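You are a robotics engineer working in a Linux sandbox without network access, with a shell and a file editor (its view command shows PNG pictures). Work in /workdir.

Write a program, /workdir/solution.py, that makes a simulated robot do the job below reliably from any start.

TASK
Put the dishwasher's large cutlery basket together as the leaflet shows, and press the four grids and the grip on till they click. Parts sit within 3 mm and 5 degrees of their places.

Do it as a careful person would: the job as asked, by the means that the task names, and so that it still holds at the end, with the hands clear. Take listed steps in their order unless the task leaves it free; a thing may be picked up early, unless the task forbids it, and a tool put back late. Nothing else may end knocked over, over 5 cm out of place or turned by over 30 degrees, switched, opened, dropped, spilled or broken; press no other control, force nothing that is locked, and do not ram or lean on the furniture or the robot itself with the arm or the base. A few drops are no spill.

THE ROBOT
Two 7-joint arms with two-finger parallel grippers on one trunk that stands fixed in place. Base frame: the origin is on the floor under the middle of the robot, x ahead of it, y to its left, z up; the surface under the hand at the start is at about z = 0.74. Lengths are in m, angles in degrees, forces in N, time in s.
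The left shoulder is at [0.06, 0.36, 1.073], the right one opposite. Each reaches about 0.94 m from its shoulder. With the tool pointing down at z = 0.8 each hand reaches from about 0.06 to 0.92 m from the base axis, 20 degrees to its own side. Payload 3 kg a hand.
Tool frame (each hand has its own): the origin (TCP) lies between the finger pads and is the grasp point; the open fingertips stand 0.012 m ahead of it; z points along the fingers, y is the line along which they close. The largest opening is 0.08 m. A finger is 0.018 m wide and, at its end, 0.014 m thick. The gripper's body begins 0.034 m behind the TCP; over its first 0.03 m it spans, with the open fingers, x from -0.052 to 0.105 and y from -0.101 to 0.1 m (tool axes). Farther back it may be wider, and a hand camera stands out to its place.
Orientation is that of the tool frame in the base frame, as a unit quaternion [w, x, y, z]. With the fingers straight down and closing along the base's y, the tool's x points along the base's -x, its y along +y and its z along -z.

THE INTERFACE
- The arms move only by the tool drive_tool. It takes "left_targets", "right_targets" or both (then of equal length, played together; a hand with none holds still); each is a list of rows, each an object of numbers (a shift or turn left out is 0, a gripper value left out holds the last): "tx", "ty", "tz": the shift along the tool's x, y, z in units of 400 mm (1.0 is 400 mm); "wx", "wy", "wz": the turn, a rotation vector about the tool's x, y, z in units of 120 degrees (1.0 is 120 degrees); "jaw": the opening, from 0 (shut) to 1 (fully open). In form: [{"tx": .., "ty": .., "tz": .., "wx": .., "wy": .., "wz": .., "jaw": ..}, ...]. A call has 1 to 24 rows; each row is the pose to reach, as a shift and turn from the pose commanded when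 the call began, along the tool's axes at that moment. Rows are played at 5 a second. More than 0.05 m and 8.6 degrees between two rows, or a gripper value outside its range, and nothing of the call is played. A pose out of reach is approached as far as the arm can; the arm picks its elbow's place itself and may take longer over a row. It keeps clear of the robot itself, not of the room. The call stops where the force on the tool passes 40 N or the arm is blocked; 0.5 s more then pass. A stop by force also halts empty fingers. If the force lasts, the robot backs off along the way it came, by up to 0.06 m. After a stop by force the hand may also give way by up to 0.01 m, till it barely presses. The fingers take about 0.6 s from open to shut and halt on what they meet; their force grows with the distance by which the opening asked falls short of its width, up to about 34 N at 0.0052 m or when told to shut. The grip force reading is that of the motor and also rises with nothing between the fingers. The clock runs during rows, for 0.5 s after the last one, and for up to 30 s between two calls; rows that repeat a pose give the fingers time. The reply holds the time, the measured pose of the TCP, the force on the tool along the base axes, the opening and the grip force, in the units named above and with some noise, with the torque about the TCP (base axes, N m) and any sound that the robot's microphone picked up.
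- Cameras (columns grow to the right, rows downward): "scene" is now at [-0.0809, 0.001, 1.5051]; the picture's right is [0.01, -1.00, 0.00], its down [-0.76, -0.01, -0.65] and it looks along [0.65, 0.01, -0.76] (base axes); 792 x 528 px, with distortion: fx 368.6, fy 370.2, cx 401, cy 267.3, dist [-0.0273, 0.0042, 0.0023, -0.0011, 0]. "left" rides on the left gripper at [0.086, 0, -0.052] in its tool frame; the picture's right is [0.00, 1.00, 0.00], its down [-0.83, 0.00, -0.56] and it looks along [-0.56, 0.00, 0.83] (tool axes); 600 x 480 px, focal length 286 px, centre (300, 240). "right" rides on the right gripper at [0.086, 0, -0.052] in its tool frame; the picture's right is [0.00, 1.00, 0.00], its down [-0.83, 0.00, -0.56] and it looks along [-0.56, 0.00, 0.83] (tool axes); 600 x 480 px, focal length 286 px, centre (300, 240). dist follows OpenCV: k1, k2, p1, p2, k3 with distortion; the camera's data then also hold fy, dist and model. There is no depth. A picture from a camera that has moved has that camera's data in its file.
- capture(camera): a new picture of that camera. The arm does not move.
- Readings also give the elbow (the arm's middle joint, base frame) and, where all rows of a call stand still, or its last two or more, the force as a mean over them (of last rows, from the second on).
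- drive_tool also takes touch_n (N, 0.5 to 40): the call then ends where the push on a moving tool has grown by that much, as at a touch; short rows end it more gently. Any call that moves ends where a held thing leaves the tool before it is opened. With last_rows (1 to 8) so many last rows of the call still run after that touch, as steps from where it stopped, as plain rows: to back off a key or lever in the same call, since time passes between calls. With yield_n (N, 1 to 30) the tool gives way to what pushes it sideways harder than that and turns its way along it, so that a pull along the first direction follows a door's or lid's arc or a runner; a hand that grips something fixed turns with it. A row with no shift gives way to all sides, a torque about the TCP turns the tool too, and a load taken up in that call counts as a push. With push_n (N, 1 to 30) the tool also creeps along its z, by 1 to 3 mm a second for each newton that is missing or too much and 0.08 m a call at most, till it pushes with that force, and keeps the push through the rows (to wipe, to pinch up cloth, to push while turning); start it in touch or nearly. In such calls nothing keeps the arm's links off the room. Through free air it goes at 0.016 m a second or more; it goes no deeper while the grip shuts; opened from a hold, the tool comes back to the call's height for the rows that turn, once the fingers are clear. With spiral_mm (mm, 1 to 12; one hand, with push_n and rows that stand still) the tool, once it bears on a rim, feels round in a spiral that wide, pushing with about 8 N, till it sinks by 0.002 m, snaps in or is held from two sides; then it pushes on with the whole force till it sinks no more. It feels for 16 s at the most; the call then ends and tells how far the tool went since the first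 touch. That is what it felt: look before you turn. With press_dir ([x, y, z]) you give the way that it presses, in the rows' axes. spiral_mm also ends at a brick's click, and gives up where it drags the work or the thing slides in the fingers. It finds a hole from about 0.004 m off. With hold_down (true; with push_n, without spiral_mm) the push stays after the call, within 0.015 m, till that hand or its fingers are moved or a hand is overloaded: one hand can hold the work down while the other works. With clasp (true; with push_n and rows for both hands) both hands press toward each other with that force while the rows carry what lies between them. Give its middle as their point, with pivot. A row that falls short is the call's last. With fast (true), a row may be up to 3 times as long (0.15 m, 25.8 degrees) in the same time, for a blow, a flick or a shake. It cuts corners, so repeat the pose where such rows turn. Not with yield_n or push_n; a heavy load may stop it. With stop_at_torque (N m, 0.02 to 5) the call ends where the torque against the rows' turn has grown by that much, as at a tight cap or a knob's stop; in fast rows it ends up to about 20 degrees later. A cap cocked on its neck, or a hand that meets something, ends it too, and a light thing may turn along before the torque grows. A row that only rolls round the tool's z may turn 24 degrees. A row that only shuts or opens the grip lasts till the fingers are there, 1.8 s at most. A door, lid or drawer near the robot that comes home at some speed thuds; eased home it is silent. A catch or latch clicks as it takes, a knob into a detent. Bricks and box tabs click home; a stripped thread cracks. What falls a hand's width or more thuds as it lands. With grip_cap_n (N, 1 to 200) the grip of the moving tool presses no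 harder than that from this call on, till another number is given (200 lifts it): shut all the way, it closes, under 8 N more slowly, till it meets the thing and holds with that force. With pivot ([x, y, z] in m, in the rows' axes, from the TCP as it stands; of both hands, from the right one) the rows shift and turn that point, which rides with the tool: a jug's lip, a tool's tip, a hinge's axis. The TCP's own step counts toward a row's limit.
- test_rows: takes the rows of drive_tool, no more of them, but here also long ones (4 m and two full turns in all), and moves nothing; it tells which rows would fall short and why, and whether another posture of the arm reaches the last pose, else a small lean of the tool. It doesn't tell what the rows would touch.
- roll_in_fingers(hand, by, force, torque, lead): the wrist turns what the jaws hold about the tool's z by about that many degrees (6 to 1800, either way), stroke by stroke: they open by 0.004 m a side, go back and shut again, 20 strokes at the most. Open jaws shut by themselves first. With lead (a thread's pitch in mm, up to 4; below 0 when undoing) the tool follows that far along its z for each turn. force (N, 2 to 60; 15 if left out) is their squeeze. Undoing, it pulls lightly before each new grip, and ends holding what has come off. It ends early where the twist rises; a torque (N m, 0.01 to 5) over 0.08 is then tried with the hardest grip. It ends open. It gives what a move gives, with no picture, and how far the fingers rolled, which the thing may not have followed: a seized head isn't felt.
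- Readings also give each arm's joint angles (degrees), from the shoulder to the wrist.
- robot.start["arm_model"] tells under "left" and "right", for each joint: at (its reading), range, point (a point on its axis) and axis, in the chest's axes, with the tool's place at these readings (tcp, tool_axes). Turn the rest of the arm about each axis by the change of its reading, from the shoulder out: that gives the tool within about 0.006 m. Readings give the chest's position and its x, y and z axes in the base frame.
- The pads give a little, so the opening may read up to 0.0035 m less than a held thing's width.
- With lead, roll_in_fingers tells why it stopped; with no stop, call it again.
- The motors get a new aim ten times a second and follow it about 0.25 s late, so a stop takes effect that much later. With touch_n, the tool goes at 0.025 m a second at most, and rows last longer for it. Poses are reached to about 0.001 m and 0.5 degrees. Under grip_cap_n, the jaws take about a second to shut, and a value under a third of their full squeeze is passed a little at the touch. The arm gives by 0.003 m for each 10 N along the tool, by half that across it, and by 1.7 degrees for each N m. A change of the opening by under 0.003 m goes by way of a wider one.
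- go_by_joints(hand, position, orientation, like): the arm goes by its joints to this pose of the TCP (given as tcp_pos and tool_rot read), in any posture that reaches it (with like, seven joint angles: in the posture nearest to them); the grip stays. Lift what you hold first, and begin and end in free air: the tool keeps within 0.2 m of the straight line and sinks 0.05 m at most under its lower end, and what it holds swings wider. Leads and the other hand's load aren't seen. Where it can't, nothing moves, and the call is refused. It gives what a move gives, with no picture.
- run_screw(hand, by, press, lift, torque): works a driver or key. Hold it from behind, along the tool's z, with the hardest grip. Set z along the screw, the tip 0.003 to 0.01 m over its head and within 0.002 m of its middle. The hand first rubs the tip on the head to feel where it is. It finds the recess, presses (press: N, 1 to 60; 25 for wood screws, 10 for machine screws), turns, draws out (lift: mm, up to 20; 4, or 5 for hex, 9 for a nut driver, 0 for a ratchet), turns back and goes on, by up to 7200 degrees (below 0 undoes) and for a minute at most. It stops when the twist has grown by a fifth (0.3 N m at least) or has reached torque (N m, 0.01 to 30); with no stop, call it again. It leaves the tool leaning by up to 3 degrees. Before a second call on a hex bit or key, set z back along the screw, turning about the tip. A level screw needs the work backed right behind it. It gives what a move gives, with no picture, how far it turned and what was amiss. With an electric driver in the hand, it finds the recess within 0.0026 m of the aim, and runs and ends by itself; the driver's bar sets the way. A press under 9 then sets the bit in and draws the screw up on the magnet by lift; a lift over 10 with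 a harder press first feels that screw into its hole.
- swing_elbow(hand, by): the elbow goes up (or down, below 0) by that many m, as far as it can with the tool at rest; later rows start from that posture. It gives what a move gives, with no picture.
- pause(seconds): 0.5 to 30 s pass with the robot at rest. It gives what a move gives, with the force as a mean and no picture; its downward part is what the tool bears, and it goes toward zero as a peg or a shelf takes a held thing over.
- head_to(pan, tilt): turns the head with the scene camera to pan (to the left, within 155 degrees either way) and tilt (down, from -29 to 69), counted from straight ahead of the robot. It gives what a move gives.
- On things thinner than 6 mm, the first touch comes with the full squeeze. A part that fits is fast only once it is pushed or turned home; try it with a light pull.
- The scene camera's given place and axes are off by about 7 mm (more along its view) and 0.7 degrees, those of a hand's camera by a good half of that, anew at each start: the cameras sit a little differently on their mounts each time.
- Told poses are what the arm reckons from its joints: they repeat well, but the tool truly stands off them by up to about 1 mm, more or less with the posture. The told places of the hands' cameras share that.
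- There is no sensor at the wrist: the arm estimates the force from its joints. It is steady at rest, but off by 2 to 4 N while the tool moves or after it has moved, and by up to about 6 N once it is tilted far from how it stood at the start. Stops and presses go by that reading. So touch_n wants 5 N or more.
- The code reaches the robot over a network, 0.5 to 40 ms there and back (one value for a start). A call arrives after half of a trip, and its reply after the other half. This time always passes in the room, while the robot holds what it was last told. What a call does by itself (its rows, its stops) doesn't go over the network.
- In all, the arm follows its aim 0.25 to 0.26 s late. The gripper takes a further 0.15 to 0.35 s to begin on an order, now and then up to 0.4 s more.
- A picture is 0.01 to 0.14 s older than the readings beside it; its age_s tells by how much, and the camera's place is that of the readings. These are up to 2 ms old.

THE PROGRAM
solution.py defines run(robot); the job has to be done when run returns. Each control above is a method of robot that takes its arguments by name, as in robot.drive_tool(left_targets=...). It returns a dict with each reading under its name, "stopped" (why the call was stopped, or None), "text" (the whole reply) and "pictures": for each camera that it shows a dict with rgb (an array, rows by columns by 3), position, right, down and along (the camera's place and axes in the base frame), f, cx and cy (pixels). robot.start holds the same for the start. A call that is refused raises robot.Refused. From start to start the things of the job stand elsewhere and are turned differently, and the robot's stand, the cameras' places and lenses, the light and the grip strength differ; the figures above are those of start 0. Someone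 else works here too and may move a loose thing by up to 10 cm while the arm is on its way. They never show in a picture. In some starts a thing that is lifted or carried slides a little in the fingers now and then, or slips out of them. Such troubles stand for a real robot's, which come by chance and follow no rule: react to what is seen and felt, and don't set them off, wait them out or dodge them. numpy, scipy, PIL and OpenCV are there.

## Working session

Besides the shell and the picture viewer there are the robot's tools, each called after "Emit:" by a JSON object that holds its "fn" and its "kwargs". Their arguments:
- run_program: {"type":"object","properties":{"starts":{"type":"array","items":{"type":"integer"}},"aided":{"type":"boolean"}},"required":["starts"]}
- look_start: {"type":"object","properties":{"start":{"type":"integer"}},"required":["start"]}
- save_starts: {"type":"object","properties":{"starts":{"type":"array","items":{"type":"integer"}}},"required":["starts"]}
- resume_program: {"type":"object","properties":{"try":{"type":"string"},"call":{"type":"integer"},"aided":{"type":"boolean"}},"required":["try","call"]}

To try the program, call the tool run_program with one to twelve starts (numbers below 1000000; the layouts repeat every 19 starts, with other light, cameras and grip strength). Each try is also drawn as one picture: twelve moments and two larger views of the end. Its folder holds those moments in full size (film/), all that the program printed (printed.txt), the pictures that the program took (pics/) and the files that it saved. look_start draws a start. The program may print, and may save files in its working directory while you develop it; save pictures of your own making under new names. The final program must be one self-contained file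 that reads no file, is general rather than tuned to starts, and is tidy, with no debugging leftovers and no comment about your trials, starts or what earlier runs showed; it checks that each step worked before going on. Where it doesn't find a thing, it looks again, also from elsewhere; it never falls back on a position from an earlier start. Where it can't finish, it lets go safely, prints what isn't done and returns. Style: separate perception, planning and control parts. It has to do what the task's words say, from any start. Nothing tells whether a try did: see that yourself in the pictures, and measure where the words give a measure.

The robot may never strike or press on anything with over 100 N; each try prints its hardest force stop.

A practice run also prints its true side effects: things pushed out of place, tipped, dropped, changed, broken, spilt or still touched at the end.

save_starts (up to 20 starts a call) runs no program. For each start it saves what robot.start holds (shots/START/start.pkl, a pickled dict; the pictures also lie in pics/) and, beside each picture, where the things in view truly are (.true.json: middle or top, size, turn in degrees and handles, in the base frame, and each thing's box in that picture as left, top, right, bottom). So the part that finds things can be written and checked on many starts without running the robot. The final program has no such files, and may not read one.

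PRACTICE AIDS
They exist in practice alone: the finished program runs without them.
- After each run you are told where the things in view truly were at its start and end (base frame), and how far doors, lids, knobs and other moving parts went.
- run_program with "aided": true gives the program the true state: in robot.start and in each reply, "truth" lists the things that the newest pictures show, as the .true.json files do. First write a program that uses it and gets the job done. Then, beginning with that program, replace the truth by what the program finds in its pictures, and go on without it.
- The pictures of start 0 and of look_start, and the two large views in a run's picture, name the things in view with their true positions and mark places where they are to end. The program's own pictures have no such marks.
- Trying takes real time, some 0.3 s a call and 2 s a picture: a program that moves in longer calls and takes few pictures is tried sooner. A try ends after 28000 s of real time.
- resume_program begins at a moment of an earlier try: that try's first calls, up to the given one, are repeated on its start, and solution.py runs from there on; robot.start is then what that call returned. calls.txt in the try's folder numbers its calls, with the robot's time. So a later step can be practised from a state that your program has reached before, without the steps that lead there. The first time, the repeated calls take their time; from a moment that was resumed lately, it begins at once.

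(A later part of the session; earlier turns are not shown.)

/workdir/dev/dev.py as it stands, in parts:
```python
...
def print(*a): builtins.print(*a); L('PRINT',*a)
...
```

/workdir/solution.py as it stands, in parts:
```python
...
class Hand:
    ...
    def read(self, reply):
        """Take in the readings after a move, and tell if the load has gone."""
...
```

View /workdir/runs/043_start151/film.png

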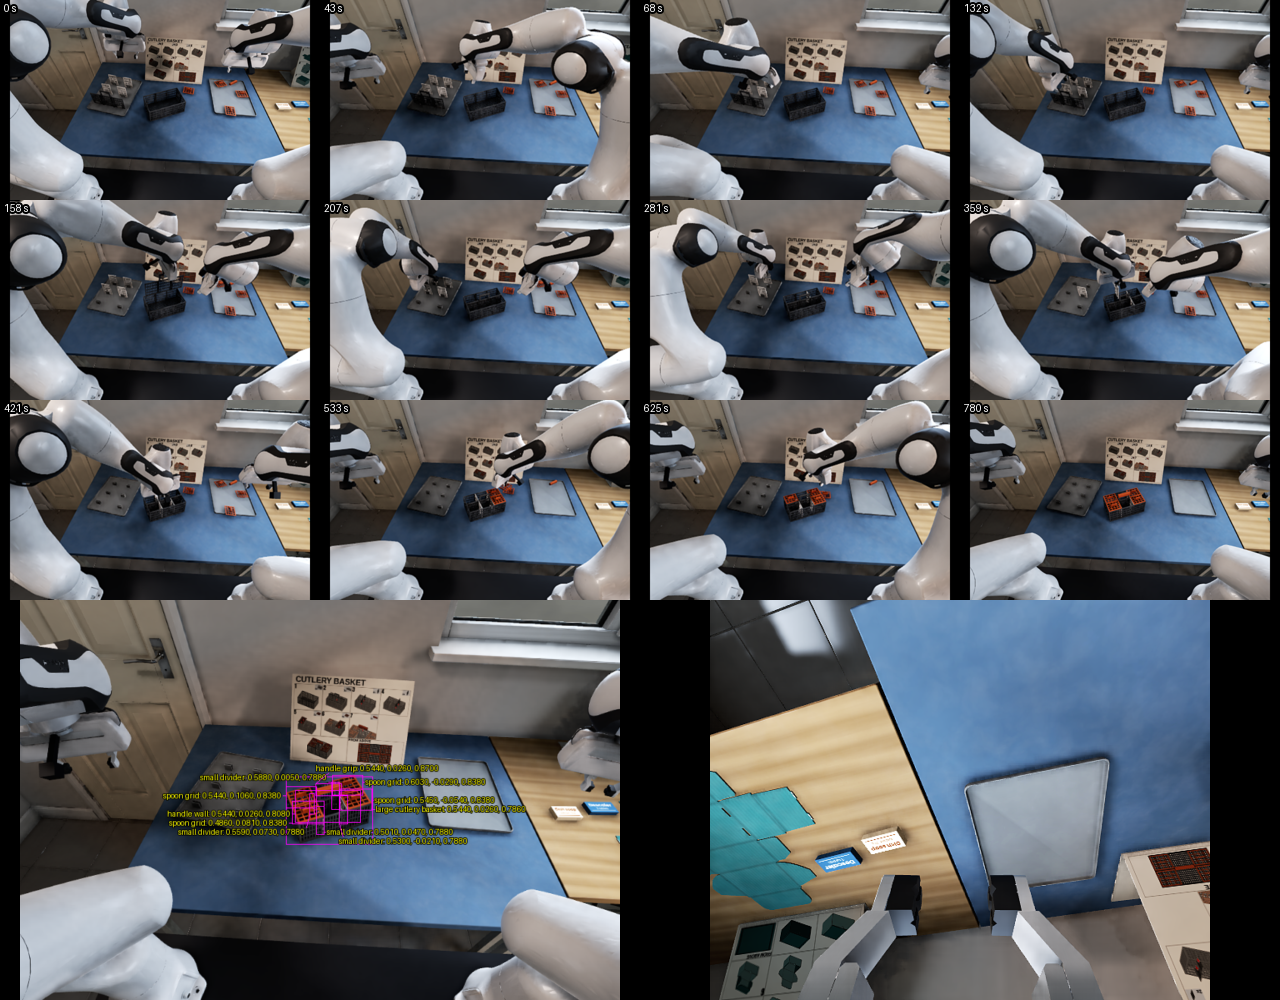

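```bash
cd /workdir; wc -l solution.py; grep -n "^import\|^from\|open(\|pickle\|truth\|imwrite\|imread\|np.load\|print(" solution.py; grep -n -i "start [0-9]\|trial\|earlier run\|debug\|TODO" solution.py; python3 - <<'EOF'
import ast,re
src=open('/workdir/solution.py').read(); t=ast.parse(src)
names=[n.name for n in ast.walk(t) if isinstance(n,(ast.FunctionDef,ast.ClassDef))]+[x.id for n in t.body if isinstance(n,ast.Assign) for tg in n.targets for x in ast.walk(tg) if isinstance(x,ast.Name)]
print('unused:',[n for n in set(names) if len(re.findall(r'\b'+n+r'\b',src))<2])
EOF
```

```text
2060 solution.py
10:import functools
11:import itertools
13:import cv2
14:import numpy as np
15:from scipy.ndimage import maximum_filter
16:from scipy.spatial import cKDTree
17:from scipy.spatial.transform import Rotation
1626:            print("The basket is put together.")
1629:            print(f"Not fitted: {', '.join(missing)} ({trouble}).")
1641:                print(f"Trying again: {trouble}.")
1702:                print(f"The {hand.side} hand isn't cleared away: {trouble}.")
unused: []
```

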